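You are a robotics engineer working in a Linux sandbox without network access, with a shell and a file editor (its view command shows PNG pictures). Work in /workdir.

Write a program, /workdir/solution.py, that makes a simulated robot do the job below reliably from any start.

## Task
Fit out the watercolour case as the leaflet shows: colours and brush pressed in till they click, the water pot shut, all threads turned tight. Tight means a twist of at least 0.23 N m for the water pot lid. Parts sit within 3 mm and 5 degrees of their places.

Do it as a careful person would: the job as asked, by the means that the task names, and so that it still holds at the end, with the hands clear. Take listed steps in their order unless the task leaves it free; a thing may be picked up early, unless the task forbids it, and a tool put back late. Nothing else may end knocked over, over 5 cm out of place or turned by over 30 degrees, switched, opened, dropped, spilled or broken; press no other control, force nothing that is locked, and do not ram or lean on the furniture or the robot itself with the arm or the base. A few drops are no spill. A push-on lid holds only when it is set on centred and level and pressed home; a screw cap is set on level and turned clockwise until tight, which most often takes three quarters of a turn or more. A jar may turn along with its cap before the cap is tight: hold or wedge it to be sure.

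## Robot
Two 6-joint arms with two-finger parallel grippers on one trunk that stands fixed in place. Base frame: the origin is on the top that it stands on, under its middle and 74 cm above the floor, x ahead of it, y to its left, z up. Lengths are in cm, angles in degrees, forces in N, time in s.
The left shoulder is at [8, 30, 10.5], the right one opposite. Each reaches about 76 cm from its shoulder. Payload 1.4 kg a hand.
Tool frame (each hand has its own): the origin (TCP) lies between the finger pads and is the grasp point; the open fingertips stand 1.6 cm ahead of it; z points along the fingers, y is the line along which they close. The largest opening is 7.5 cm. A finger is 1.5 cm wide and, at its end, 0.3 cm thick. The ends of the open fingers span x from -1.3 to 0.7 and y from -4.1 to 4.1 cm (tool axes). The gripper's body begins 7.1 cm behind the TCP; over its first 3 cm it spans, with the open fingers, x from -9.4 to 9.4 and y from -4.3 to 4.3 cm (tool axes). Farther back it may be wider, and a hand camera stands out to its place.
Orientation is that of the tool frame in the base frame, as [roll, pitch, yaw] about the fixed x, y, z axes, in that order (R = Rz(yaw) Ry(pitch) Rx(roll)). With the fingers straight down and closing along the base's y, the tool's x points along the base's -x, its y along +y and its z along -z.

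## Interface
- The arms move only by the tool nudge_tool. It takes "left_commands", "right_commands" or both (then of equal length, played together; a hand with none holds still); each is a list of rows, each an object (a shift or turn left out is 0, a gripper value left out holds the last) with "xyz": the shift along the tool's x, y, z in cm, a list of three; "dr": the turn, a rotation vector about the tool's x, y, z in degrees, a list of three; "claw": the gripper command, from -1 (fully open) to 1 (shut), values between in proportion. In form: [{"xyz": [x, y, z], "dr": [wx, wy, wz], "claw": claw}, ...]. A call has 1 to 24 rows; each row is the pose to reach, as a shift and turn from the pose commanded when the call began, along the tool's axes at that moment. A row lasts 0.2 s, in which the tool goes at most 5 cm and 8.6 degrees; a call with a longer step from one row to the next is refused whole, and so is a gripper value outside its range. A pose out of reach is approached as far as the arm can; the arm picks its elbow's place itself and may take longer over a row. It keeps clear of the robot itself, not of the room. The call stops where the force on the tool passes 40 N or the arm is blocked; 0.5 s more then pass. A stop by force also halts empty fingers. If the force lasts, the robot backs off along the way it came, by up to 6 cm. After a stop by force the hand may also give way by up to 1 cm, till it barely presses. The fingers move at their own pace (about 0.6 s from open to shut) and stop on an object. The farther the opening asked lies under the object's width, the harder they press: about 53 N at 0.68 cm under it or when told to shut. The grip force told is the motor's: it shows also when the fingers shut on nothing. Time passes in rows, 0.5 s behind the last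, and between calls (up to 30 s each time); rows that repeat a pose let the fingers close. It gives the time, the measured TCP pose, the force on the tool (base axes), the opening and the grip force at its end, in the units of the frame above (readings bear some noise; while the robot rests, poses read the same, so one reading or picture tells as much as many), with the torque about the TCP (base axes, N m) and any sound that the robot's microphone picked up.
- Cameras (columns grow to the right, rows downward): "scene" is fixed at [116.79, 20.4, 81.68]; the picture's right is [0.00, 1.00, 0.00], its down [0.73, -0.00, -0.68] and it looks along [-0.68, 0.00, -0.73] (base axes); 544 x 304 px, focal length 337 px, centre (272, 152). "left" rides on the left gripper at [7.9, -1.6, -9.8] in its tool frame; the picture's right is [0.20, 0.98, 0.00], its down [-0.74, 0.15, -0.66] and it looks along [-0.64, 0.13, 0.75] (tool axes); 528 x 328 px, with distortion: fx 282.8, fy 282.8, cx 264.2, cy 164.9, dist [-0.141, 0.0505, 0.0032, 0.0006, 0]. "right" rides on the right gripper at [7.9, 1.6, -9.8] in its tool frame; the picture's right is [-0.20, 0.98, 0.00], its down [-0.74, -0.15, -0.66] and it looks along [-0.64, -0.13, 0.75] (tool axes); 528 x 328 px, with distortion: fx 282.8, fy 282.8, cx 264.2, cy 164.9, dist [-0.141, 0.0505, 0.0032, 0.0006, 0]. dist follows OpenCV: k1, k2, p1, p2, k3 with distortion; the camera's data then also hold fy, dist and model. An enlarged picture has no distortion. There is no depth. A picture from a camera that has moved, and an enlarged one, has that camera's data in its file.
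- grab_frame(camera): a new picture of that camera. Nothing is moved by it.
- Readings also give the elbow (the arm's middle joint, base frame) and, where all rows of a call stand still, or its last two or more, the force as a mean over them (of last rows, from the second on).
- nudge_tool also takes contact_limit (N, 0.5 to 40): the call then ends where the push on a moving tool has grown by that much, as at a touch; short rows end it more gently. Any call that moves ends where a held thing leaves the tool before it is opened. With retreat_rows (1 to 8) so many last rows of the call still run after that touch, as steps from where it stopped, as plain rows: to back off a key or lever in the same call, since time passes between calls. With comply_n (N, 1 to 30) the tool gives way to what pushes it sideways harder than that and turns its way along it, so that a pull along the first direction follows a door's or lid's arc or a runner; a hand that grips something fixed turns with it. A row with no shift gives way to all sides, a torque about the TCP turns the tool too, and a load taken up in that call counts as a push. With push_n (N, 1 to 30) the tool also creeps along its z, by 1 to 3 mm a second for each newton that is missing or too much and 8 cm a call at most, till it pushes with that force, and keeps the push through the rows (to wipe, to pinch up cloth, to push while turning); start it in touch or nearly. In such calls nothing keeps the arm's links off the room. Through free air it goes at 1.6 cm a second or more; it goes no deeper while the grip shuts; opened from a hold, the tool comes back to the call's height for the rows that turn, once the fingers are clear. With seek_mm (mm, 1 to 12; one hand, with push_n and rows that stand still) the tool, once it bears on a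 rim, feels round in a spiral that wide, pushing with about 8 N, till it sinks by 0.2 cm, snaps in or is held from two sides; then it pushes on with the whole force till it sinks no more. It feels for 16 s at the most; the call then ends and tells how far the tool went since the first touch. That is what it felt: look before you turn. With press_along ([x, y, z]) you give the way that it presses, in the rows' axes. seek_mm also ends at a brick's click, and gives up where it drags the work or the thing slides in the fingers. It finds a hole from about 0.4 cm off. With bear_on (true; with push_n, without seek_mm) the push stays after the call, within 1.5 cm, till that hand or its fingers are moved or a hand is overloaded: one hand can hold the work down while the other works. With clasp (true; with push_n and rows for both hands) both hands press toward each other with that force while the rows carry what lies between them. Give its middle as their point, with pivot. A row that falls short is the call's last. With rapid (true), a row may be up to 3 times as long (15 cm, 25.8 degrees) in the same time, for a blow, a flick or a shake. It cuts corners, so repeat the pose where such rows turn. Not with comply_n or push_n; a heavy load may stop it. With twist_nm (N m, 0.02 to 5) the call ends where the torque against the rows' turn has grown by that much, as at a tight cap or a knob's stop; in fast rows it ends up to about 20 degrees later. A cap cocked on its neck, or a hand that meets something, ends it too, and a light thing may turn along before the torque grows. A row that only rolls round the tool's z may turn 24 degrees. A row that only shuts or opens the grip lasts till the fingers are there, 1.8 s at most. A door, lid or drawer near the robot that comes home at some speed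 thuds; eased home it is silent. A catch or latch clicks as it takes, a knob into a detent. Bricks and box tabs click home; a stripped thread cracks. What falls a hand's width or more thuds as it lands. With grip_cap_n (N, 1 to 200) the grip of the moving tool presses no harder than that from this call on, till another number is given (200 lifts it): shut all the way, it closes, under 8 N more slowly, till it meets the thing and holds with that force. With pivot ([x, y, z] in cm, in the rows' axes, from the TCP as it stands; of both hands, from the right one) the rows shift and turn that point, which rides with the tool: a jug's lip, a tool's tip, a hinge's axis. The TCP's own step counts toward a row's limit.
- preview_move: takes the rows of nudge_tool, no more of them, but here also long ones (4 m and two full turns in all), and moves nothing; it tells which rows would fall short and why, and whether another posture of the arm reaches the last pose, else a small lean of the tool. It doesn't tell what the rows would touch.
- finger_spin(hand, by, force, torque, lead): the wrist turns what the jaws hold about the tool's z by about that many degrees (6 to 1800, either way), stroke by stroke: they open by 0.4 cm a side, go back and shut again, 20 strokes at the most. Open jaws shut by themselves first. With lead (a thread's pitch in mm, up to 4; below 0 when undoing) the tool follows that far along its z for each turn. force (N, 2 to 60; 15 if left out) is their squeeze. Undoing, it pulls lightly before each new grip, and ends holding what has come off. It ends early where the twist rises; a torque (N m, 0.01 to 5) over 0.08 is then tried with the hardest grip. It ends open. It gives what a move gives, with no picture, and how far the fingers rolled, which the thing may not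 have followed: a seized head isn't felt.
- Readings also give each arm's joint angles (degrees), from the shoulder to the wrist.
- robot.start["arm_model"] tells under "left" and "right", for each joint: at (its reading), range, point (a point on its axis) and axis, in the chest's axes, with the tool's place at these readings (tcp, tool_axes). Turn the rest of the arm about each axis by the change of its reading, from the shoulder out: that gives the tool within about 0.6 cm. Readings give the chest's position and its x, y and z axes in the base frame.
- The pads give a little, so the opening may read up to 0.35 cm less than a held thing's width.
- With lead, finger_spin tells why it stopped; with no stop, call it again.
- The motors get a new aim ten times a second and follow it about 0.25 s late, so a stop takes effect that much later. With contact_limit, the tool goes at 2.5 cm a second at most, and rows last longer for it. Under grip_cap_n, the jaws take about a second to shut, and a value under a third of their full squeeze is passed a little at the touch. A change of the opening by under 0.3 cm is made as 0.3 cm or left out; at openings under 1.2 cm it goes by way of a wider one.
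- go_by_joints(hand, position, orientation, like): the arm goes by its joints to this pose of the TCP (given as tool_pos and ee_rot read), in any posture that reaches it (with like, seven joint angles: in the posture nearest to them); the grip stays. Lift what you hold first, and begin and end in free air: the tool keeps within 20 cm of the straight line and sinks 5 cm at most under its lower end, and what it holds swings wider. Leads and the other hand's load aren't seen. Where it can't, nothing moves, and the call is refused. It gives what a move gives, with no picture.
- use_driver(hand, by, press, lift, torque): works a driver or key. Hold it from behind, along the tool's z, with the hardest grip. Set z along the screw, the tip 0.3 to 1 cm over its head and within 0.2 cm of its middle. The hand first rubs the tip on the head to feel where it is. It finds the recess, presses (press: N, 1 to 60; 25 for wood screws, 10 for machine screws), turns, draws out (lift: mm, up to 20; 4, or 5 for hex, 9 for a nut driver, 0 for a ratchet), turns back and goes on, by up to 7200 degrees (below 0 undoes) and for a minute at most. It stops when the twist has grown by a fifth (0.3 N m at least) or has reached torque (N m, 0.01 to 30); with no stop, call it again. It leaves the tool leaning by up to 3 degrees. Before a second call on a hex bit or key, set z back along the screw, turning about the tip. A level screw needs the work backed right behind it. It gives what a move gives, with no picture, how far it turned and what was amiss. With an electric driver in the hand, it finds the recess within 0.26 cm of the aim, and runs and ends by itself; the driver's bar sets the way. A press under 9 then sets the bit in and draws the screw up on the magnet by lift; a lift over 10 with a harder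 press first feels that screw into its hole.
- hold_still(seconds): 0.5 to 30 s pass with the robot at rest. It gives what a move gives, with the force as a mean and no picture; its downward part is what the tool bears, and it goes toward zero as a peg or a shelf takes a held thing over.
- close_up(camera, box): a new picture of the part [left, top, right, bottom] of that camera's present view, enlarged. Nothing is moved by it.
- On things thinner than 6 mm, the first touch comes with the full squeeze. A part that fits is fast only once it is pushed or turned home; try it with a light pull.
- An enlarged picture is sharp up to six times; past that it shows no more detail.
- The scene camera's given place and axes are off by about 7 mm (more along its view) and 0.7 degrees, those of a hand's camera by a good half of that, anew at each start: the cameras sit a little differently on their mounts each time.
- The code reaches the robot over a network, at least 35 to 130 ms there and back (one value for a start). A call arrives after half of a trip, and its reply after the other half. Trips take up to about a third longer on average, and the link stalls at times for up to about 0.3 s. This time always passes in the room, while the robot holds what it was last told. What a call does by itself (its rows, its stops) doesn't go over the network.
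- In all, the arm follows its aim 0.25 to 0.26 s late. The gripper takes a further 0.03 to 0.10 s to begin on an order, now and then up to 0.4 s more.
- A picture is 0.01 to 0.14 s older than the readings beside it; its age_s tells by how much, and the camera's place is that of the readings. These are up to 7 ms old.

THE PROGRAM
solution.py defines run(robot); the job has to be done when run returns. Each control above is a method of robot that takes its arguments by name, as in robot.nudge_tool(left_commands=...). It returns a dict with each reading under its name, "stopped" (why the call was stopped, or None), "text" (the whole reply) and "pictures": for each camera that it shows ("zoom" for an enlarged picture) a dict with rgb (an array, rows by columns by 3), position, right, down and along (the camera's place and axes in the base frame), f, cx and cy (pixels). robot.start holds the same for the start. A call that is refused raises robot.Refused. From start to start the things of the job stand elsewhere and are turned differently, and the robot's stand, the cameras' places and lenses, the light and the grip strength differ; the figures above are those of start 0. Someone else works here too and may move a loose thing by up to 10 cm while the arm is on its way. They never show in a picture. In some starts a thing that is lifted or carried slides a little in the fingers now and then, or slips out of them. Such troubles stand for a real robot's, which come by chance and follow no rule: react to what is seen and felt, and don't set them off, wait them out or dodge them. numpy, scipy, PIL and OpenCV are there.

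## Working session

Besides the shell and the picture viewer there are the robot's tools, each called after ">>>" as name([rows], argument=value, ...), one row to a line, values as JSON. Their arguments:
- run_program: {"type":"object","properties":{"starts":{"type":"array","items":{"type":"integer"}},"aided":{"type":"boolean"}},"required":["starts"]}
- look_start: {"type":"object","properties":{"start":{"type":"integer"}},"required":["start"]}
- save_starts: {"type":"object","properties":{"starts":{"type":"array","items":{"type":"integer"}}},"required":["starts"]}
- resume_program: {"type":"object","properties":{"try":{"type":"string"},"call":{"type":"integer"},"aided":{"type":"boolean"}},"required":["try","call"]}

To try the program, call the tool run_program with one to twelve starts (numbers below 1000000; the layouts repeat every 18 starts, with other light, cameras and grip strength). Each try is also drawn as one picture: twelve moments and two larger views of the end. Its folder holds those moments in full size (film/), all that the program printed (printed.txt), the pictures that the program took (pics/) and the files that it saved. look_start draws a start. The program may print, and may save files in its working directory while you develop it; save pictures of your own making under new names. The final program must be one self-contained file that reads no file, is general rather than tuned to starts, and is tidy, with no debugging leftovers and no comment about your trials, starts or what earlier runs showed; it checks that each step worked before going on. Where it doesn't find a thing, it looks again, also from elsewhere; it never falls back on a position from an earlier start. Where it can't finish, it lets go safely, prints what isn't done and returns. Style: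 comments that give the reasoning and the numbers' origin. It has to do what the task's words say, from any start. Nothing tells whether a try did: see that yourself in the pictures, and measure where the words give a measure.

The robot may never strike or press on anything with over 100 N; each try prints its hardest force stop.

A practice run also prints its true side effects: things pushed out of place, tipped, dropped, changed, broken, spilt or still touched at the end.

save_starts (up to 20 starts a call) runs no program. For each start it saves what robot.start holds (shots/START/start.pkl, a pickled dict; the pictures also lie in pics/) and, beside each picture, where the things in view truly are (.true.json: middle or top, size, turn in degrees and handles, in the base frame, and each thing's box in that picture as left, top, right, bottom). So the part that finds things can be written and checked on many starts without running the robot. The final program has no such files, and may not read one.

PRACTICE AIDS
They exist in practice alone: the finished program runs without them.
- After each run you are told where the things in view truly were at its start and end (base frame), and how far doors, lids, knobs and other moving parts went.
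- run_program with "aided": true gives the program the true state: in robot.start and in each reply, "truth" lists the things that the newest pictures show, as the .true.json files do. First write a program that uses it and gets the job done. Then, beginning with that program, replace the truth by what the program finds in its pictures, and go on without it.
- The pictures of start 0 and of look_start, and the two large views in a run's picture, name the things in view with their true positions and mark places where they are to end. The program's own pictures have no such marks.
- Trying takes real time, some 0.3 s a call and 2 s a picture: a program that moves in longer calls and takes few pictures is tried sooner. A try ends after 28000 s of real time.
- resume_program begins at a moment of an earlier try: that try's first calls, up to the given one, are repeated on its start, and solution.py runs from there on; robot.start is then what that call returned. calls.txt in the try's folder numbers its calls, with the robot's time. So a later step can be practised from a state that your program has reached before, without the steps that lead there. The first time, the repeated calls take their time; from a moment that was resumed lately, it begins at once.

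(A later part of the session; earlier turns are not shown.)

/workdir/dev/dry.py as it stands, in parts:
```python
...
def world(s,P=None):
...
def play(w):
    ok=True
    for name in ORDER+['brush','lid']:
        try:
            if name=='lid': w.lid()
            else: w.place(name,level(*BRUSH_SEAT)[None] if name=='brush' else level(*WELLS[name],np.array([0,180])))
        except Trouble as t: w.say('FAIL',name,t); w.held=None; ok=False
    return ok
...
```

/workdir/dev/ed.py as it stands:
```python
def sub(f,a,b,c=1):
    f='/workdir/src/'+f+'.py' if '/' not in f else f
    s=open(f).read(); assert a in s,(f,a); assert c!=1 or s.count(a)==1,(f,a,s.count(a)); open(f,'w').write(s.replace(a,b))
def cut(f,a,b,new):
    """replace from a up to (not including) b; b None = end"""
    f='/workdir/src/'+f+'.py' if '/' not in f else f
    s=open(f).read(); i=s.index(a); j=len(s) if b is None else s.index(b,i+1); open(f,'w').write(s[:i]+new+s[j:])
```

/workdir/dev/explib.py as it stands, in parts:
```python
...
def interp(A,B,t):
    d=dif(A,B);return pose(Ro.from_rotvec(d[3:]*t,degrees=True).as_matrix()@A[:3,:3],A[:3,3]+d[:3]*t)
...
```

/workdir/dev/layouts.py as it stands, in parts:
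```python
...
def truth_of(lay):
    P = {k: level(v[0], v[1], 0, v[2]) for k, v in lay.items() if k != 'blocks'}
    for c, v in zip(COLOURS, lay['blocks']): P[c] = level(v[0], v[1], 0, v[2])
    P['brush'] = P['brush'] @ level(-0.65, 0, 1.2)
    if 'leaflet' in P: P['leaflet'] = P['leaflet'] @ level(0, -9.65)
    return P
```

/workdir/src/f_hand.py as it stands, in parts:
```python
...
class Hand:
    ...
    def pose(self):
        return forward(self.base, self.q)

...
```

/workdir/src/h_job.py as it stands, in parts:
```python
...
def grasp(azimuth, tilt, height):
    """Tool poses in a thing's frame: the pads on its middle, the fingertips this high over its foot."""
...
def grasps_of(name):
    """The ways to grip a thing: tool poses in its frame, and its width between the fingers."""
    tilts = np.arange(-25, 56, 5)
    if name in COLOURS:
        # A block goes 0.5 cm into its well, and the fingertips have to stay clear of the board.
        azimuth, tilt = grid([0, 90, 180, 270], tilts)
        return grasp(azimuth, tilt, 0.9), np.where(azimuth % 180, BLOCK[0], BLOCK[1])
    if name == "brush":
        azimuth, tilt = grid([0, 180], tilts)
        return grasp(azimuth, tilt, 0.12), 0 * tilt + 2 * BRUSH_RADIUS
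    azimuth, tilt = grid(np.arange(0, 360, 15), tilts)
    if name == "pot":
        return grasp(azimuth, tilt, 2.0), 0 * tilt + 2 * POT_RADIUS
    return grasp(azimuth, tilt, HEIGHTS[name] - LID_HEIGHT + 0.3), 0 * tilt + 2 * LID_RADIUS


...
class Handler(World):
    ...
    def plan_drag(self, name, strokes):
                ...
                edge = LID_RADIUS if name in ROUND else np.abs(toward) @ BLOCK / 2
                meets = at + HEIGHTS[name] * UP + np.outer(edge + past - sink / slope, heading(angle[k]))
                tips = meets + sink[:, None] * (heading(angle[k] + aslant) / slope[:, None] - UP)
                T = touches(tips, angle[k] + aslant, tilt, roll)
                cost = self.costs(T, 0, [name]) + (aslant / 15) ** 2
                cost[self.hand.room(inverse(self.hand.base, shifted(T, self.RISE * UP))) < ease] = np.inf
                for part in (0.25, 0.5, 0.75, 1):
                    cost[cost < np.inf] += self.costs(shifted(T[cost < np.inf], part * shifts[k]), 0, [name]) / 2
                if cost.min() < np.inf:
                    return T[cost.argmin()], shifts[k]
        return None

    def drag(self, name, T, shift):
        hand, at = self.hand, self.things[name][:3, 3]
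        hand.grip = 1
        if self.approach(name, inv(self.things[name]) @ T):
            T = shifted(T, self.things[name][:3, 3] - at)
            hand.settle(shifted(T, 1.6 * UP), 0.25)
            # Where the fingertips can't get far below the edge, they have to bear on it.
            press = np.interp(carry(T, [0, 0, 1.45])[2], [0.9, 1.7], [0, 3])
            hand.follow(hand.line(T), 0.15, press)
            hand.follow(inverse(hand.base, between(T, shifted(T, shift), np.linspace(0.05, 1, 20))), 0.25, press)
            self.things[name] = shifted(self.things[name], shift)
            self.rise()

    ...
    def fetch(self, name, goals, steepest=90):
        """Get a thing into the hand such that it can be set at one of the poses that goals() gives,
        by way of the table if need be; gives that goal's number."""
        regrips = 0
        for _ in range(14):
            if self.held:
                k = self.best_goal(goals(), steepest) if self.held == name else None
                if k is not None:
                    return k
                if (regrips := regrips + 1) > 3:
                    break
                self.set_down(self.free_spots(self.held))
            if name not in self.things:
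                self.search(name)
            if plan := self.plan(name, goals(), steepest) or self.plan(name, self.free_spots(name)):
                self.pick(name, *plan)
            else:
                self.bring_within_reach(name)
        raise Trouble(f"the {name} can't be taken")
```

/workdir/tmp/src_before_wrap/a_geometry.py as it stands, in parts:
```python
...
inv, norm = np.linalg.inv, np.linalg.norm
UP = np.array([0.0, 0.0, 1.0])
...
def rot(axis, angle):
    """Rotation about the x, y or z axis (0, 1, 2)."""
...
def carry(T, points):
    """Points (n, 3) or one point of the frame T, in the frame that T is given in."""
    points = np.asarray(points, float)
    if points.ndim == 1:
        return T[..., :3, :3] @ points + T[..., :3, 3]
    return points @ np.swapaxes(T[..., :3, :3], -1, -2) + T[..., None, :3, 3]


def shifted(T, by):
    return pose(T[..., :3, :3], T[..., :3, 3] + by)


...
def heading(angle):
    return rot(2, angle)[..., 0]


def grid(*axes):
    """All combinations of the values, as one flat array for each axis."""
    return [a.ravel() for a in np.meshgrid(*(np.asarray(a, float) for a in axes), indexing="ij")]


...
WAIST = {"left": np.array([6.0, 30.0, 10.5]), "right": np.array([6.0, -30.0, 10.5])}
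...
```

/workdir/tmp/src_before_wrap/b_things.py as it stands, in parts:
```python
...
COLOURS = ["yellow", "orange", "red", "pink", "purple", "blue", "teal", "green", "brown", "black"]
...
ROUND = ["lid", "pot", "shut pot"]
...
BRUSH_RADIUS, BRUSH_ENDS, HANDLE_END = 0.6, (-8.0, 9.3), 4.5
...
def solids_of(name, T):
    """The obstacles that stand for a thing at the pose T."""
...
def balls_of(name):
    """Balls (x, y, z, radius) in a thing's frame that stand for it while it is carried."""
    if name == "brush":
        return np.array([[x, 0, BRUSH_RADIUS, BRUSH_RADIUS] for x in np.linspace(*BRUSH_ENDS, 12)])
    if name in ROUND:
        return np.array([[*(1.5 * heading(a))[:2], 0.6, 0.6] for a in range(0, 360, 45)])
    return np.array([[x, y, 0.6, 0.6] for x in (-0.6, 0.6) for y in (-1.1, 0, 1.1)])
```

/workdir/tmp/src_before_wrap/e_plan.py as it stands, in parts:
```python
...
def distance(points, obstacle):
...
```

View /workdir/runs/066_start300/film.png

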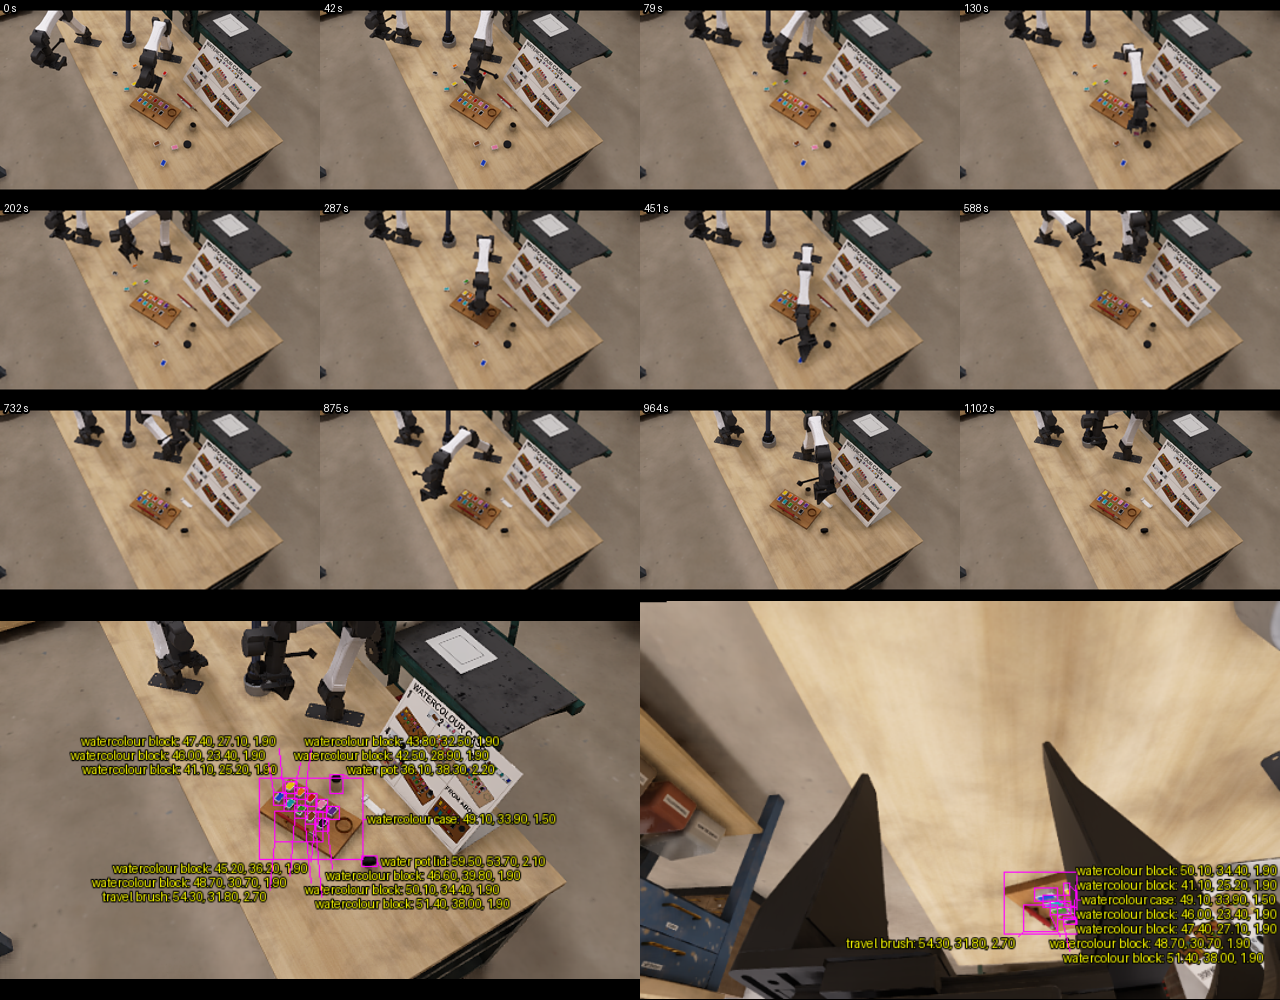

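View /workdir/runs/066_start303/film.png

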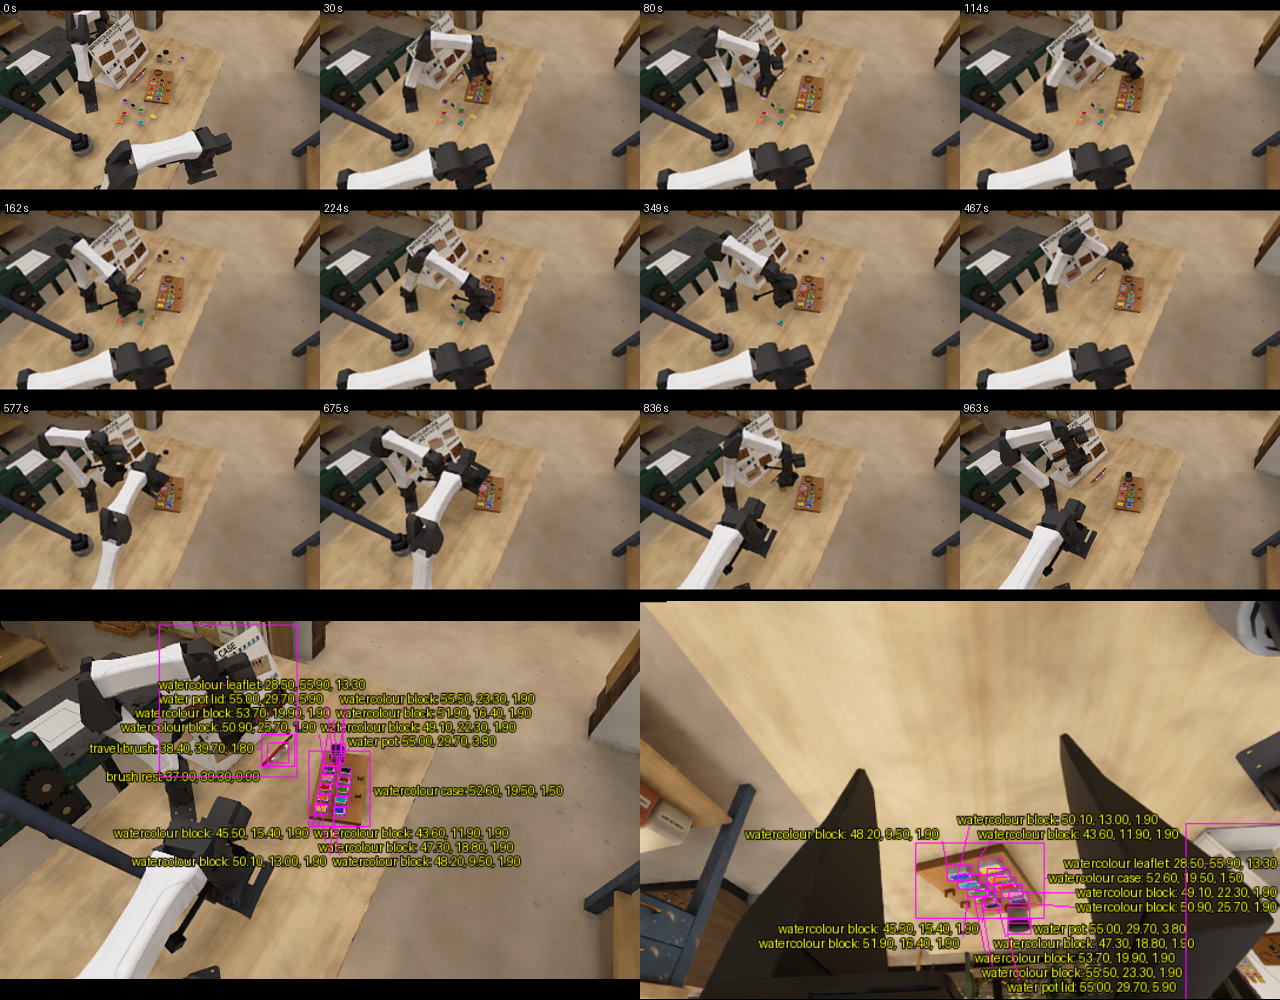

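```bash
cd /workdir; ls runs/066_start300 runs/066_start300/pics | head -20; ls runs/066_start300/pics | wc -l; sed -n 1,5p runs/066_start300/calls.txt | cut -c1-250; cat dev/log.py; cat dev/e23.py
```

```text
runs/066_start300:
calls.txt
film
film.png
pics
printed.txt
solution.py

runs/066_start300/pics:
000_left.json
000_left.png
000_right.json
000_right.png
000_scene.json
000_scene.png
001_scene.json
001_scene.png
002_zoom.json
002_zoom.png
003_zoom.json
714
1 0.1 s grab_frame
2 0.5 s close_up
3 0.6 s close_up
4 0.7 s close_up
5 0.7 s close_up


import pickle, time, traceback
np.set_printoptions(precision=2, suppress=True, linewidth=170)
import sys
TEXT = []; LOG = []; MOVES = []; TAG = ['']; W = []
def save(): pickle.dump(TEXT, open('text.pkl', 'wb')); pickle.dump(LOG, open('log.pkl', 'wb')); pickle.dump(MOVES, open('moves.pkl', 'wb'))
def pack(v): return dict(rgb=v.rgb.astype(np.uint8),right=v.T[:3,0],down=v.T[:3,1],along=v.T[:3,2],position=v.eye,f=v.f[0],fy=v.f[1],cx=v.centre[0]+.5,cy=v.centre[1]+.5,dist=v.dist)
_look = Hand.look
def _logged(self):
    v = _look(self); w = W and W[0]
    LOG.append(('pic', pack(v), self.pose, self.opening, TAG[0], dict(w.things) if W else None, W and w.in_hand, W and set(w.seated), W and w.held, self.reply['t'], LAST[0])); return v
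Hand.look = _logged
LAST = [None]; CALLS = [0]
_ga = Link.__getattr__
def _getattr(self, control):
    f = _ga(self, control)
    def call(**k):
        CALLS[0] += 1
        r = f(**k)
        if 'truth' in r: LAST[0] = r['truth']
        s = W[0].hand.side if W else 'left'
        TEXT.append((CALLS[0], control, r.get('t'), [l for l in r['text'].splitlines() if l.startswith('heard')], r.get(s + '_tool_pos'), r.get(s + '_wrist_force'), r.get(s + '_gripper_width'), W and W[0].hand.pose[:3, 3], sys._getframe(2).f_code.co_name))
        if r['stopped']: print('  STOP', CALLS[0], r.get('t'), r['stopped'])
        for l in r['text'].splitlines():
            if l.startswith('heard') and 'snap' not in l: print('  ', CALLS[0], r.get('t'), l)
        return r
    return call
Link.__getattr__ = _getattr
_follow = Hand.follow
def _lfollow(self, way, pace=1.0, press=0.0, **k):
    before = self.read; sense0 = self.sense; r = _follow(self, way, pace, press, **k)
    import sys
    if self.aim is not None: MOVES.append(dict(side=self.side, before=before, read=self.read, aims=self.aims, miss=self.miss, sense=self.sense, sense0=sense0, pace=pace, press=press, by=sys._getframe(1).f_code.co_name, t=self.reply['t'], lag=self.lag.copy(), held=W and W[0].held))
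    return r
Hand.follow = _lfollow
def keep(w, name='state.pkl'):
    d = {k: v for k, v in vars(w).items() if k not in ('robot', 'hands', 'hand', 'other', 'view')}
    d['side'] = w.hand.side; d['HANDS'] = {s: {k: getattr(h, k) for k in ('errors', 'lag', 'mount', 'frame', 'grip', 'sense')} for s, h in w.hands.items()}
    pickle.dump(d, open(name, 'wb'))
def revive(robot, path):
    r = robot.hold_still(seconds=0.5)
    robot.start = {**r, 'pictures': {s: robot.grab_frame(camera=s)['pictures'][s] for s in MIRROR}}
    w = Job(robot); d = pickle.load(open(path, 'rb')); side = d.pop('side')
    w.hand, w.other = sorted(w.hands.values(), key=lambda h: h.side != side)
    for s, v in d.pop('HANDS').items(): vars(w.hands[s]).update(v)
    vars(w).update(d)
    for n in LOOSE: w.doubts.setdefault(n, 2)
    return w
_init = Job.__init__
def _linit(self, robot): _init(self, robot); W[:] = [self]
Job.__init__ = _linit
def traced(cls, name, show=lambda *a, **k: ''):
    f = getattr(cls, name)
    def g(self, *a, **k):
        print(' .', CALLS[0], name, show(self, *a, **k), end=''); return f(self, *a, **k)
    g.__name__ = name; setattr(cls, name, g)
traced(Job, 'search', lambda s, n: n); traced(Job, 'drag', lambda s, n, T, d: '%s %s t%.0f %s' % (n, s.things[n][:2, 3].round(), tilt_of(T), d[:2].round())); traced(Job, 'set_down', lambda s, n: s.held); traced(Job, 'press_on_top'); traced(Job, 'put_aside', lambda s, n, a: n); traced(Job, 'ease_leaflet_back'); traced(Job, 'look_at_case'); traced(Job, 'tighten')
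traced(Job, 'pick', lambda s, n, G, w: 'r%.0f t%.0f' % (norm(s.things[n][:2, 3] - WAIST[s.hand.side][:2]), tilt_of(s.things[n] @ G)))
_see_load = Job.see_load
def _lsee(self, view):
    a = self.in_hand; _see_load(self, view); d = untwist(self.in_hand @ inv(a)); d[:3] = self.in_hand[:3, 3] - a[:3, 3]
    if norm(d[:3]) > 0.3 or norm(d[3:]) > 3.5: print('  . slid', CALLS[0], self.held, d)
Job.see_load = _lsee
_attempt = Job.attempt
def _lattempt(self, step, *a):
    TAG[0] = a[0] if a else step.__name__
    keep(self, 'state_%04d.pkl' % CALLS[0]); t0 = time.process_time()
    print('\n==' if not a else ' ==', CALLS[0], '%.0f' % self.hand.reply['t'], *(a or [step.__name__]), end='')
    return _attempt(self, step, *a)
Job.attempt = _lattempt
_run = run
def run(robot):
    try: _run(robot)
    finally: keep(W[0]); save(); print('calls', CALLS[0], 'cpu %.0f' % time.process_time())
def DEBUG(w, tag):
    if isinstance(tag, Exception):
        if not isinstance(tag, Trouble): print(''.join(traceback.format_exception(tag)[-4:]))
    else: print('', ','.join('%.2f' % x for x in tag[1:]), end='')

def run(robot):
    w = revive(robot, '/workdir/runs/061_start212/state_0062.pkl')
    w.things['pink'] = w.things['case'] @ level(*WELLS['pink'])
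    try:
        w.attempt(w.click_in, 'pink')
    finally: keep(w); save()
```

```bash
cd /workdir && ls runs/066_start300/pics/*.png | sed 's/.*\///' | tr '\n' ' ' | cut -c1-200; echo; cat runs/066_start300/pics/200_*.json | head -c 600; echo; awk '$2>600 && $2<740' runs/066_start300/calls.txt | awk '{printf "%s:%s:%s ", $1,$2,substr($4,1,4)}'; echo; grep -c "grab_frame\|close_up" runs/066_start300/calls.txt
```

```text
000_left.png 000_right.png 000_scene.png 001_scene.png 002_zoom.png 003_zoom.png 004_zoom.png 005_zoom.png 006_zoom.png 007_zoom.png 008_zoom.png 009_zoom.png 010_zoom.png 011_zoom.png 012_zoom.png 01


496:606.1:nudg 497:608.0:nudg 498:609.1:hold 499:609.1:grab 500:612.1:nudg 501:613.1:hold 502:613.2:grab 503:617.1:nudg 504:618.1:hold 505:618.2:grab 506:625.4:nudg 507:627.3:nudg 508:628.4:hold 509:628.4:grab 510:632.6:nudg 511:633.7:hold 512:633.7:grab 513:640.2:nudg 514:643.0:nudg 515:643.0:grab 516:645.4:nudg 517:645.5:grab 518:649.8:nudg 519:649.9:prev 520:650.8:nudg 521:652.2:nudg 522:653.2:nudg 523:654.1:nudg 524:655.1:nudg 525:656.5:nudg 526:657.9:nudg 527:660.9:nudg 528:661.0:prev 529:661.0:grab 530:662.6:nudg 531:664.0:nudg 532:665.0:nudg 533:666.3:nudg 534:669.6:nudg 535:669.7:prev 536:669.7:grab 537:671.2:nudg 538:672.2:nudg 539:673.4:nudg 540:674.7:nudg 541:680.1:nudg 542:681.5:nudg 543:682.8:nudg 544:686.6:nudg 545:689.2:hold 546:690.0:go_b 547:690.0:prev 548:690.1:grab 549:693.1:nudg 550:693.2:grab 551:693.4:grab 552:693.4:clos 553:693.5:clos 554:693.5:clos 555:693.6:clos 556:693.6:clos 557:693.7:clos 558:693.8:clos 559:693.8:clos 560:693.9:clos 561:694.0:clos 562:694.0:clos 563:694.0:clos 564:694.1:clos 565:694.2:clos 566:694.2:clos 567:696.6:nudg 568:696.7:grab 569:698.2:nudg 570:698.2:grab 571:699.7:nudg 572:699.8:grab 573:702.3:nudg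 574:702.4:grab 575:705.0:nudg 576:705.1:grab 577:707.8:nudg 578:707.8:grab 579:711.2:nudg 580:711.2:grab 581:714.3:nudg 582:714.3:grab 583:717.6:nudg 584:717.7:grab 585:720.2:nudg 586:720.2:grab 587:723.2:nudg 588:723.2:grab 589:725.9:nudg 590:725.9:grab 591:727.6:nudg 592:727.7:grab 593:731.8:nudg 594:731.8:grab 595:736.6:nudg 596:736.6:grab 597:738.6:nudg 598:738.7:grab 
354cat: 'runs/066_start300/pics/200_*.json': No such file or directory
```

```bash
cd /workdir && cat > tmp/callpics.py <<'EOF'
import sys,glob,os,cv2,numpy as np
run=sys.argv[1]; calls=[int(a) for a in sys.argv[2:]]
rows=[l.split() for l in open(f'runs/{run}/calls.txt') if l[0].isdigit()]
pc=[int(r[0]) for r in rows if r[3] in('grab_frame','close_up')]
files=sorted(f for f in glob.glob(f'runs/{run}/pics/*.png') if not os.path.basename(f).startswith('000'))
print(len(pc),len(files),[os.path.basename(f) for f in files[-2:]])
ims=[]
for c in calls:
    k=pc.index(c)+1
    f=glob.glob(f'runs/{run}/pics/{k:03d}_*.png')
    if not f: print('none',c,k); continue
    im=cv2.resize(cv2.imread(f[0]),(528,328)); cv2.putText(im,str(c),(5,20),0,0.7,(255,255,0),2); ims.append(im)
while len(ims)%3: ims.append(np.zeros_like(ims[0]))
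cv2.imwrite('tmp/a.png',np.vstack([np.hstack(ims[i:i+3]) for i in range(0,len(ims),3)]))
EOF
./py tmp/callpics.py 066_start300 515 517 529 536 548 550
```

```text
354 354 ['992_left.png', '994_left.png']
none 515 112
none 517 113
none 529 114
none 536 115
none 548 116
none 550 117Traceback (most recent call last):
  File "/workdir/tmp/callpics.py", line 14, in <module>
    cv2.imwrite('tmp/a.png',np.vstack([np.hstack(ims[i:i+3]) for i in range(0,len(ims),3)]))
                            ~~~~~~~~~^^^^^^^^^^^^^^^^^^^^^^^^^^^^^^^^^^^^^^^^^^^^^^^^^^^^^^
    return _nx.concatenate(arrs, 0, dtype=dtype, casting=casting)
           ~~~~~~~~~~~~~~~^^^^^^^^^^^^^^^^^^^^^^^^^^^^^^^^^^^^^^^
ValueError: need at least one array to concatenate
```

View /workdir/tmp/a.png

```text
The path /workdir/tmp/a.png does not exist. Please provide a valid path.
```

```bash
cd /workdir && sed -i 's/^files=.*/files=sorted((f for f in glob.glob(f"runs\/{run}\/pics\/*.png") if not os.path.basename(f).startswith("000")),key=lambda f:int(os.path.basename(f).split("_")[0]))/; s/    f=glob.glob(f.runs.*/    f=[files[k-1]]; print(c,os.path.basename(f[0]))/' tmp/callpics.py && ./py tmp/callpics.py 066_start300 515 517 529 536 548 550
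```

```text
354 354 ['992_left.png', '994_left.png']
515 562_left.png
517 564_left.png
529 577_left.png
536 584_left.png
548 596_left.png
550 598_left.png
```

View /workdir/tmp/a.png

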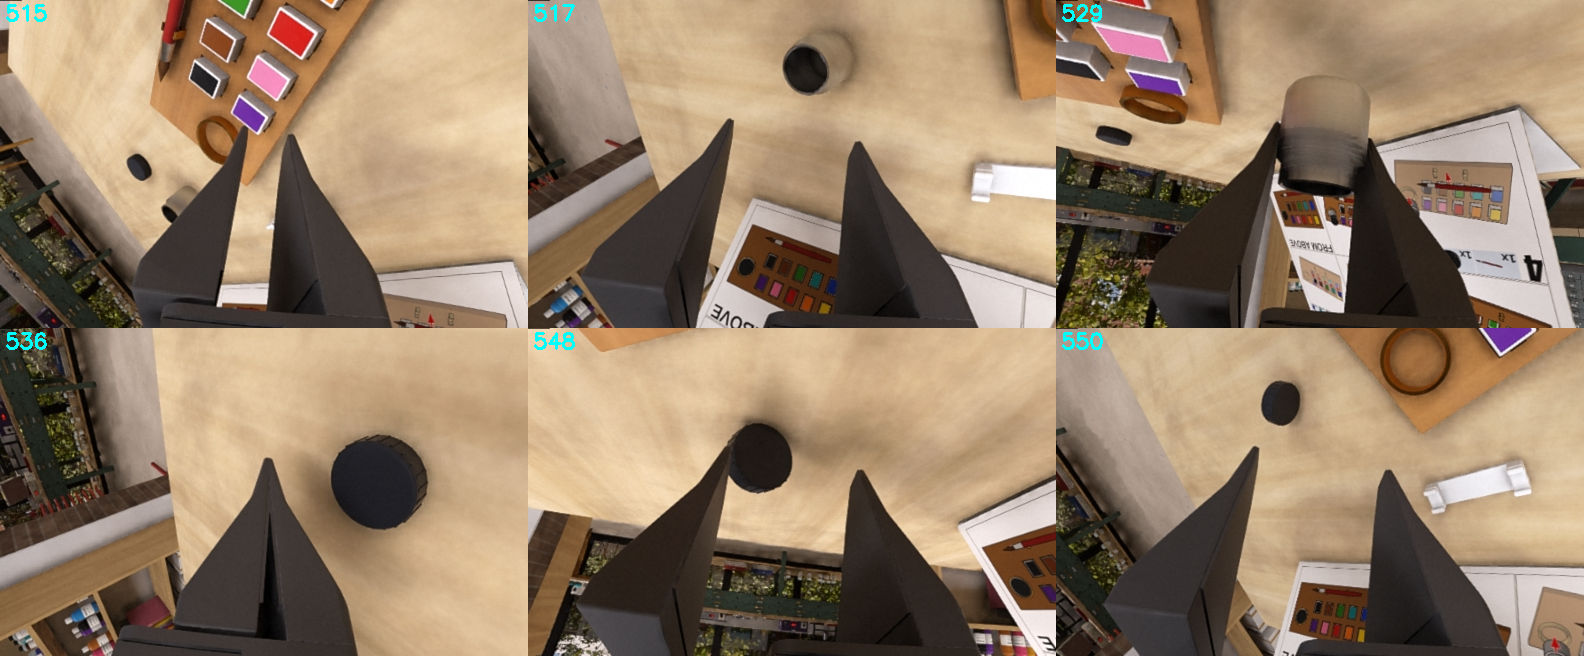

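```bash
cd /workdir && cat > solution.py <<'EOF'
import numpy as np, cv2
def run(robot):
    r = robot.hold_still(seconds=0.5)
    print(r['left_tool_pos'], r['left_ee_rot'], r['left_joint angles'], r['left_wrist_force'])
    p = robot.grab_frame(camera='left')
    print([ (t['name'],t) for t in p.get('truth',[]) if 'lid' in t['name']])
    robot.close_up(camera='scene', box=[290,170,380,220])
EOF
```

```text
(no output)
```

>>> resume_program(try="066_start300", call=540, aided=true)

```text
start 300: the program ran to its end; ended at 676 s after 3 calls; force stops 0; side effects: none; picture: runs/067_start300/film.png
truly, at the start (base frame, cm): watercolour case middle [49.1, 33.9, 1.5], turned 70.0 degrees; water pot middle [56.2, 57.6, 2.2], turned 36.0 degrees; watercolour block middle [35.4, 16.2, 0.8], turned 56.0 degrees; watercolour block middle [20.7, 11.4, 0.8], turned 53.0 degrees; watercolour block middle [21.7, 32.4, 0.8], turned 77.0 degrees; watercolour block middle [70.4, 50.8, 0.8], turned 31.0 degrees; watercolour block middle [80.2, 47.3, 0.8], turned 78.0 degrees; watercolour block middle [40.6, 12.9, 0.8], turned 20.0 degrees; watercolour block middle [70.8, 41.1, 0.8], turned 43.0 degrees; watercolour block middle [30.1, 1.1, 0.8], turned -6.0 degrees; water pot lid middle [66.5, 56.9, 0.7], turned -145.0 degrees; travel brush middle [40.8, 51.4, 1.8], turned 57.0 degrees; brush rest middle [40.4, 50.9, 0.9], turned 57.0 degrees; watercolour leaflet middle [29.4, 66.7, 13.3], turned 49.0 degrees
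truly, at the end (base frame, cm): watercolour case middle [49.1, 33.9, 1.5], turned 70.0 degrees; water pot middle [36.1, 38.3, 2.2], turned 96.0 degrees; watercolour block middle [41.1, 25.2, 1.9], turned -110.0 degrees; watercolour block middle [42.5, 28.9, 1.9], turned 70.0 degrees; watercolour block middle [43.8, 32.5, 1.9], turned 70.0 degrees; watercolour block middle [45.2, 36.2, 1.9], turned 69.0 degrees; watercolour block middle [46.6, 39.8, 1.9], turned 70.0 degrees; watercolour block middle [46.0, 23.4, 1.9], turned 69.0 degrees; watercolour block middle [47.4, 27.1, 1.9], turned 70.0 degrees; watercolour block middle [48.7, 30.7, 1.9], turned 70.0 degrees; watercolour block middle [50.1, 34.4, 1.9], turned 70.0 degrees; watercolour block middle [51.4, 38.0, 1.9], turned 69.0 degrees; water pot lid middle [66.5, 56.9, 0.7], turned -145.0 degrees; travel brush middle [54.3, 31.8, 2.7], turned 70.0 degrees; watercolour leaflet middle [29.4, 66.7, 13.3], turned 49.0 degrees
truly, parts that move: etching press drive gear turns from 0 (shut) to 360 (open) degrees: 0 at the start, 0 to 0 on the way, 0 at the end
[69.03, 57.95, 2.16] [-131.8, -1.0, -56.8] [-26.5, 63.6, 0.0, 49.5, 18.8, 94.3, 95.2] [0.5, 0.5, 2.2]
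[('water pot lid', {'name': 'water pot lid', 'centre': [66.5, 56.9, 0.7], 'size': [4.2, 4.2, 1.4], 'yaw': -145.0, 'tilt': 0, 'foot_top_z': [0.0, 1.4]})]
```

>>> resume_program(try="066_start300", call=541, aided=true)

```text
start 300: the program ran to its end; ended at 681 s after 3 calls; force stops 0; side effects: pancase lid is still touched; picture: runs/068_start300/film.png
truly, at the start (base frame, cm): watercolour case middle [49.1, 33.9, 1.5], turned 70.0 degrees; water pot middle [56.2, 57.6, 2.2], turned 36.0 degrees; watercolour block middle [35.4, 16.2, 0.8], turned 56.0 degrees; watercolour block middle [20.7, 11.4, 0.8], turned 53.0 degrees; watercolour block middle [21.7, 32.4, 0.8], turned 77.0 degrees; watercolour block middle [70.4, 50.8, 0.8], turned 31.0 degrees; watercolour block middle [80.2, 47.3, 0.8], turned 78.0 degrees; watercolour block middle [40.6, 12.9, 0.8], turned 20.0 degrees; watercolour block middle [70.8, 41.1, 0.8], turned 43.0 degrees; watercolour block middle [30.1, 1.1, 0.8], turned -6.0 degrees; water pot lid middle [66.5, 56.9, 0.7], turned -145.0 degrees; travel brush middle [40.8, 51.4, 1.8], turned 57.0 degrees; brush rest middle [40.4, 50.9, 0.9], turned 57.0 degrees; watercolour leaflet middle [29.4, 66.7, 13.3], turned 49.0 degrees
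truly, at the end (base frame, cm): watercolour case middle [49.1, 33.9, 1.5], turned 70.0 degrees; water pot middle [36.1, 38.3, 2.2], turned 96.0 degrees; watercolour block middle [41.1, 25.2, 1.9], turned -110.0 degrees; watercolour block middle [42.5, 28.9, 1.9], turned 70.0 degrees; watercolour block middle [43.8, 32.5, 1.9], turned 70.0 degrees; watercolour block middle [45.2, 36.2, 1.9], turned 69.0 degrees; watercolour block middle [46.6, 39.8, 1.9], turned 70.0 degrees; watercolour block middle [46.0, 23.4, 1.9], turned 69.0 degrees; watercolour block middle [47.4, 27.1, 1.9], turned 70.0 degrees; watercolour block middle [48.7, 30.7, 1.9], turned 70.0 degrees; watercolour block middle [50.1, 34.4, 1.9], turned 70.0 degrees; watercolour block middle [51.4, 38.0, 1.9], turned 69.0 degrees; water pot lid middle [61.9, 54.5, 0.7], turned -144.0 degrees; travel brush middle [54.3, 31.8, 2.7], turned 70.0 degrees; watercolour leaflet middle [29.4, 66.7, 13.3], turned 49.0 degrees
[60.03, 53.85, 2.7] [-130.3, -1.2, -57.2] [-27.0, 38.9, 0.0, 95.6, -4.1, 93.7, 94.7] [6.1, 2.2, -0.8]
[('water pot lid', {'name': 'water pot lid', 'centre': [61.9, 54.5, 0.7], 'size': [4.2, 4.2, 1.4], 'yaw': -144.0, 'tilt': 0, 'foot_top_z': [0.0, 1.4]})]
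```

```bash
cd /workdir && cp tmp/final_v1.py solution.py; cat dev/dry.py; cat dev/lib.py; nproc; sed -n 537,544p runs/066_start300/calls.txt
```

```text
# planner-only runs: things are teleported, ways are planned but nothing is seen or felt
from dev.lib import *
class Dry(Job):
    def say(self,*a): self.log.append(' '.join(str(x) for x in a))
    def goto(self,T): self.travel(inverse(self.hand.base,T))
    def travel(self,q,margin=2.0):
        if leeway(q)<0: raise Trouble('reach')
        way=self.space().route(self.hand.q,q,margin); self.put(q)
    def put(self,q):
        h=self.hand; h.read=q-joint_errors(h.errors,q,h.sense)
    def hover(self,T): self.goto(shifted(T,self.RISE*UP)); return True
    def refind(self,name): return True
    def look(self): self.seen=set()
    def see_leaflet(self): self.say('LEAFLET', self.face(carry(self.things["leaflet"], [0, 4, 8]), (32, 40)))
    def pick(self,name,G,width):
        self.hand.opening=width+self.OPEN
        if not self.approach(name,G): raise Trouble('approach')
        if tilt_of(self.things[name]@G)>31: self.say(name,'t%.0f'%tilt_of(self.things[name]@G))
        del self.things[name]; self.held,self.in_hand=name,inv(G); self.hand.opening=self.width=width
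    def set_down(self,spots):
        k=self.best_goal(shifted(spots,0.4*UP))
        if k is None: raise Trouble('no spot')
        self.hover(spots[k]@inv(self.in_hand)); self.say('down',self.held); self.things[self.held]=spots[k]; self.held=None
    def drag(self,name,T,shift):
        self.hand.opening=0
        if not self.approach(name,inv(self.things[name])@T): raise Trouble('approach')
        self.say('drag',name,'r%.0f t%.0f L%.0f'%(norm(self.things[name][:2,3]-WAIST[self.hand.side][:2]),tilt_of(T),norm(shift)))
        self.things[name]=shifted(self.things[name],shift); self.put(inverse(self.hand.base,shifted(T,shift+4*UP)))
    def place(self,name,seats):
        G,widths=grasps_of(name)
        possible=self.costs((self.things["case"]@seats[:2,None]@G).reshape(-1,4,4),widths.min()+self.RELEASE,[name])<np.inf
        if not possible.any(): raise Trouble('place out of reach')
        steepest=max(np.resize(tilt_of(G),len(possible))[possible].min()+11,31)
        seat=seats[self.fetch(name,lambda:self.things['case']@seats,steepest)]
        self.hover(self.things['case']@seat@inv(self.in_hand)); self.things[name]=self.things['case']@seat; self.held=None; self.seated.add(name)
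    def lid(self):
        def turns(pot): return self.turns_at(level(*pot[:2,3]),['pot','lid'])
        if len(turns(self.things['pot']))<14:
            spots=self.free_spots('pot').reshape(-1,12,4,4); room=np.array([len(turns(s[0])) for s in spots]); spots=spots[room>=min(room.max(),16)].reshape(-1,4,4)
            self.fetch('pot',lambda:spots); self.set_down(spots)
        self.fetch('lid',lambda:level(*self.things['pot'][:2,3],LID_SET,CLOCKWISE[::3]),1)
        self.in_hand=self.in_hand@level(0,0,0,yaw_of(inv(self.in_hand)@pose(FINGERS_DOWN)))
        az=turns(self.things['pot'])[1:-1]; self.say('turns',len(az))
        self.goto(level(*self.things['pot'][:2,3],11.5,az[0])@inv(self.in_hand)); del self.things['pot']
        self.held,self.in_hand='shut pot',self.in_hand@level(0,0,-LID_SHUT)
        pot,az=self.meeting()
        with self.other_hand(): self.goto(pot@POT_GRASP@STAND_OFF)
        self.goto(pot@level(0,0,0,az[0])@inv(self.in_hand))
        with self.other_hand(): self.tuck()
        self.set_down(self.free_spots('shut pot')); self.place('shut pot',level(*RING,np.arange(0,360,30)))
def world(s,P=None):
    w=Dry(Fake(s)); P=P or truth_of(LAYOUTS[s]); P.setdefault('rest',upright(P['brush'])); w.things=P; w.log=[]
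    w.hand,w.other=sorted(w.hands.values(),key=lambda h:norm(P['case'][:3,3]-WAIST[h.side]))
    for h in w.hands.values():
        h.errors=LIKELY.copy(); h.sense=np.zeros(6)
        h.settle=lambda T,within=0,h=h: (w.put(inverse(h.base,T)),0)[1]; h.move=h.settle
    w.outline_table()
    with w.other_hand(): w.tuck()
    return w
def play(w):
    ok=True
    for name in ORDER+['brush','lid']:
        try:
            if name=='lid': w.lid()
            else: w.place(name,level(*BRUSH_SEAT)[None] if name=='brush' else level(*WELLS[name],np.array([0,180])))
        except Trouble as t: w.say('FAIL',name,t); w.held=None; ok=False
    return ok
if __name__=='__main__':
    for s in map(int,sys.argv[1:]):
        t=time.time(); w=world(s); play(w); print(s,'; '.join(w.log),'(%.0fs)'%(time.time()-t),flush=True)
import glob,pickle,json,time,sys
exec(''.join(open(f).read() for f in sorted(glob.glob('/workdir/src/*.py'))))
np.set_printoptions(precision=2,suppress=True,linewidth=170)
def wr(im,f='tmp/a.png'): cv2.imwrite(f,np.ascontiguousarray(np.clip(im,0,255).astype(np.uint8)[...,::-1]))
def tile(ims,c):
    H=max(i.shape[0] for i in ims);W=max(i.shape[1] for i in ims)
    ims=[np.pad(i,((0,H-i.shape[0]),(0,W-i.shape[1]),(0,0))) for i in ims]
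    ims+=[ims[0]*0]*(-len(ims)%c)
    return np.vstack([np.hstack(ims[i:i+c]) for i in range(0,len(ims),c)])
def things(s):
    d={}
    for c in ('scene','left','right'):
        for t in json.load(open(f'/workdir/shots/{s%18}/pics/000_{c}.true.json'))['things']:
            if 'size' in t: d.setdefault((t['name'],tuple(t['centre'])),t)
    return list(d.values())
def draw(im,v,P,col=(255,0,255),closed=True,k=1):
    cv2.polylines(im,[np.round(np.clip((v.pixels(P)+.5)*k-.5,-3000,3000)*8).astype(np.int32)],closed,col,1,cv2.LINE_AA,3)
exec(open('/workdir/dev/layouts.py').read())
def vload(f):
    d=json.load(open(f[:-4]+'.json'));d['rgb']=cv2.imread(f)[...,::-1];return View(d)

class Fake:
    class Refused(Exception): pass
    def __init__(self, s): self.start = pickle.load(open(f'/workdir/shots/{s}/start.pkl', 'rb'))
def load(run, call, pic=None):
    """a Job from a saved state, without a robot; the hands stand tucked, or as in the logged moves"""
    d0 = glob.glob(f'/workdir/runs/{run}')[0]
    d = pickle.load(open(f'{d0}/state_{call:04d}.pkl' if call is not None else f'{d0}/state.pkl', 'rb'))
    w = Job(Fake(0)); side = d.pop('side')
    w.hand, w.other = sorted(w.hands.values(), key=lambda h: h.side != side)
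    for s, v in d.pop('HANDS').items(): vars(w.hands[s]).update(v)
    vars(w).update(d)
    t = 1e9 if call is None else float(open(f'{d0}/calls.txt').read().splitlines()[max(call - 1, 0)].split()[1]) + .2
    for m in pickle.load(open(f'{d0}/moves.pkl', 'rb')):
        if m['t'] <= t: w.hands[m['side']].read = m['read']
    return w
def pics(run): return [l for l in pickle.load(open(glob.glob(f'/workdir/runs/{run}')[0] + '/log.pkl', 'rb')) if l[0] == 'pic']
def why(w, poses, opening, without):
    """which obstacle limits each pose"""
    for T in poses:
        for up in (0, w.RISE):
            q = inverse(w.hand.base, shifted(T, up * UP))
            if not w.hand.room(q) > 0: print('  tilt %.0f up %d reach' % (tilt_of(T), up), q); continue
            pts, rad = arm_balls(w.hand.base, q, hand_balls(w.hand.side, opening))
            g = {n: min((distance(pts, o) - rad).min() for o in solids_of(n, P)) for n, P in w.things.items() if n not in without}
            n = min(g, key=g.get); k = min(((distance(pts, o) - rad).min(), (distance(pts, o) - rad).argmin()) for o in solids_of(n, w.things[n]))[1]
            print('  tilt %.0f up %d' % (tilt_of(T), up), q, n, '%.1f' % g[n], 'ball', k, len(rad), w.space(opening, without, False).gaps(q).T)
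2
537 671.2 s nudge_tool
538 672.2 s nudge_tool
539 673.4 s nudge_tool
540 674.7 s nudge_tool
541 680.1 s nudge_tool
542 681.5 s nudge_tool
543 682.8 s nudge_tool
544 686.6 s nudge_tool
```

```bash
cd /workdir && cat > tmp/ed1.py <<'EOF'
import sys; sys.path.insert(0,'/workdir/dev')
from ed import *
sub('h_job','''        azimuth, tilt = grid([0, 180], tilts)
        return grasp(azimuth, tilt, 0.12), 0 * tilt + 2 * BRUSH_RADIUS
''','''        # The hand may also lean round its axis, till the lower finger nears the board.
        azimuth, tilt, lean = grid([0, 180], tilts, [0, -13, 13, -26, 26])
        axis = pose(p=UP * BRUSH_RADIUS)
        return axis @ pose(rot(0, lean)) @ inv(axis) @ grasp(azimuth, tilt, 0.12), 0 * tilt + 2 * BRUSH_RADIUS
''')
sub('h_job','''                if cost.min() < np.inf:
                    return T[cost.argmin()], shifts[k]
''','''                if cost.min() < np.inf:
                    # Fingertips that ride over it must not get to its near edge, where they would
                    # flip it; so one stroke goes only the first part of the way.
                    return T[cost.argmin()], shifts[k] * np.clip(past + 2 * edge - 1, 1.5, length[k]) / length[k]
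''')
sub('h_job','''            # Where the fingertips can't get far below the edge, they have to bear on it.
            press = np.interp(carry(T, [0, 0, 1.45])[2], [0.9, 1.7], [0, 3])
''','''            # Where the fingertips can't get far below the edge, they have to bear on it. Elsewhere
            # 1 N, which lowers them by 0.4 cm, makes up for a hand that is higher than it seems.
            press = np.interp(carry(T, [0, 0, 1.45])[2], [0.9, 1.7], [1, 3])
''')
sub('h_job','np.linspace(0.05, 1, 20))), 0.25, press)','np.linspace(0.1, 1, 10))), 0.25, press)')
sub('h_job','for _ in range(14):','for _ in range(20):')
EOF
./py tmp/ed1.py; grep -n "rank = " -B6 -A8 src/h_job.py
cat > tmp/dm.py <<'EOF'
from dev.dry import *
# the case is moved by 10 cm in eight directions, where it hits nothing
for s in map(int,sys.argv[1:]):
    for a in range(0,360,45):
        for d in (10,8,6,4):
            P=truth_of(LAYOUTS[s]); P['case']=shifted(P['case'],d*heading(a))
            board=solids_of('case',P['case'])[0]
            pts=[(T[:3,3],2.2) for n,T in P.items() if n in COLOURS+ROUND]+[(p,1.0) for p in carry(P['brush'],balls_of('brush')[:,:3])]+[(p,0.5) for p in carry(P['leaflet'],np.c_[np.linspace(-21,21,20),np.zeros((20,2))])]
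            if min(distance(p*[1,1,0]+.5*UP,board)-r for p,r in pts)>0: break
        else: continue
        t=time.time(); w=world(s,P); play(w); print(s,a,d,'r%.0f'%norm(P['case'][:2,3]-WAIST[w.hand.side][:2]),'; '.join(l for l in w.log if 'FAIL' in l or 'brush' in l),'(%.0fs)'%(time.time()-t),flush=True)
EOF
(timeout 560 ./py tmp/dm.py 0 2 5 8 9 12 15 > tmp/dm1.txt 2>&1 &) ; timeout 560 ./py tmp/dm.py 1 3 4 11 13 14 16 17 6 7 10 > tmp/dm2.txt 2>&1; sleep 5; cat tmp/dm1.txt tmp/dm2.txt | cut -c1-220
```

```text
79-        cost = np.full(len(G), np.inf)
80-        for width in set(widths):
81-            ways = np.flatnonzero((widths == width) & (tilt_of(G) <= steepest))
82-            pick = self.costs(self.things[name] @ G[ways], width + self.OPEN, [name])
83-            # A round thing can be set down turned any way, so the two best azimuths of each tilt will do.
84-            order = np.argsort(pick)[:np.isfinite(pick).sum()]
85:            rank = np.tril(np.isclose(*np.meshgrid(G[ways[order], 2, 0], G[ways[order], 2, 0]))).sum(1)
86-            ways, pick = ways[order[rank <= 2]], pick[order[rank <= 2]]
87-            if len(ways):
88-                place = self.costs((goals @ G[ways, None]).reshape(-1, 4, 4), width + self.RELEASE, [name])
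89-                cost[ways] = pick + 1.5 * place.reshape(len(ways), -1).min(1)
90-        return (G[cost.argmin()], widths[cost.argmin()]) if cost.min() < np.inf else None
91-
92-    def best_goal(self, goals, steepest=90):
93-        """The goal that the thing in the hand is set down at most easily, if any."""
0 90 4 r41  (3s)
0 135 4 r38  (3s)
0 180 4 r37  (3s)
0 270 4 r41  (3s)
2 180 6 r35  (10s)
2 270 4 r41  (10s)
2 315 8 r47  (9s)
5 0 4 r47  (3s)
5 90 4 r43  (3s)
5 180 4 r39  (2s)
5 225 4 r40  (2s)
5 270 6 r43  (3s)
5 315 4 r45  (3s)
8 0 8 r50  (3s)
8 45 6 r47  (7s)
8 90 6 r43  (3s)
8 135 6 r38  (2s)
8 180 4 r38  (3s)
8 270 4 r42  (2s)
8 315 10 r49  (2s)
9 0 10 r53 brush t32 (20s)
1 0 4 r42  (2s)
1 90 4 r38  (2s)
1 270 4 r38  (2s)
1 315 8 r44  (2s)
3 0 4 r42  (2s)
3 90 4 r38  (2s)
3 180 4 r34  (3s)
3 225 4 r35  (2s)
3 270 6 r39  (2s)
3 315 6 r42  (2s)
4 180 4 r33  (3s)
4 315 10 r46 FAIL blue the blue is out of reach (3s)
11 225 10 r32  (2s)
13 0 6 r43  (2s)
13 45 4 r40 FAIL brush the brush is out of reach (2s)
13 135 4 r34  (2s)
13 180 4 r33  (2s)
13 225 8 r32  (2s)
13 270 8 r38  (2s)
13 315 6 r41  (2s)
14 0 4 r47  (2s)
14 45 4 r46  (2s)
16 0 4 r41  (2s)
16 135 8 r32  (2s)
16 180 6 r32  (2s)
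16 225 4 r35  (3s)
16 270 6 r39  (2s)
16 315 4 r41  (2s)
17 0 4 r42  (2s)
17 90 4 r38  (2s)
17 135 8 r32  (2s)
17 180 4 r34  (2s)
17 225 4 r35  (2s)
17 270 4 r38  (2s)
17 315 4 r41  (2s)
6 45 4 r23  (3s)
6 180 10 r12 FAIL black place out of reach; FAIL lid place out of reach (1s)
6 225 4 r15  (2s)
6 315 4 r20  (2s)
7 0 6 r24  (3s)
7 45 8 r27  (2s)
7 135 4 r19  (3s)
7 180 6 r14  (3s)
7 225 8 r12 FAIL black place out of reach; down brush; down brush; down brush; FAIL brush the brush can't be taken (2s)
10 0 4 r24  (2s)
10 45 6 r26  (2s)
10 90 6 r25  (2s)
10 180 10 r14 FAIL lid place out of reach (1s)
10 225 10 r10 FAIL black place out of reach; down brush; down brush; down brush; FAIL brush the brush can't be taken (3s)
10 270 8 r16  (1s)
10 315 4 r21  (2s)
```

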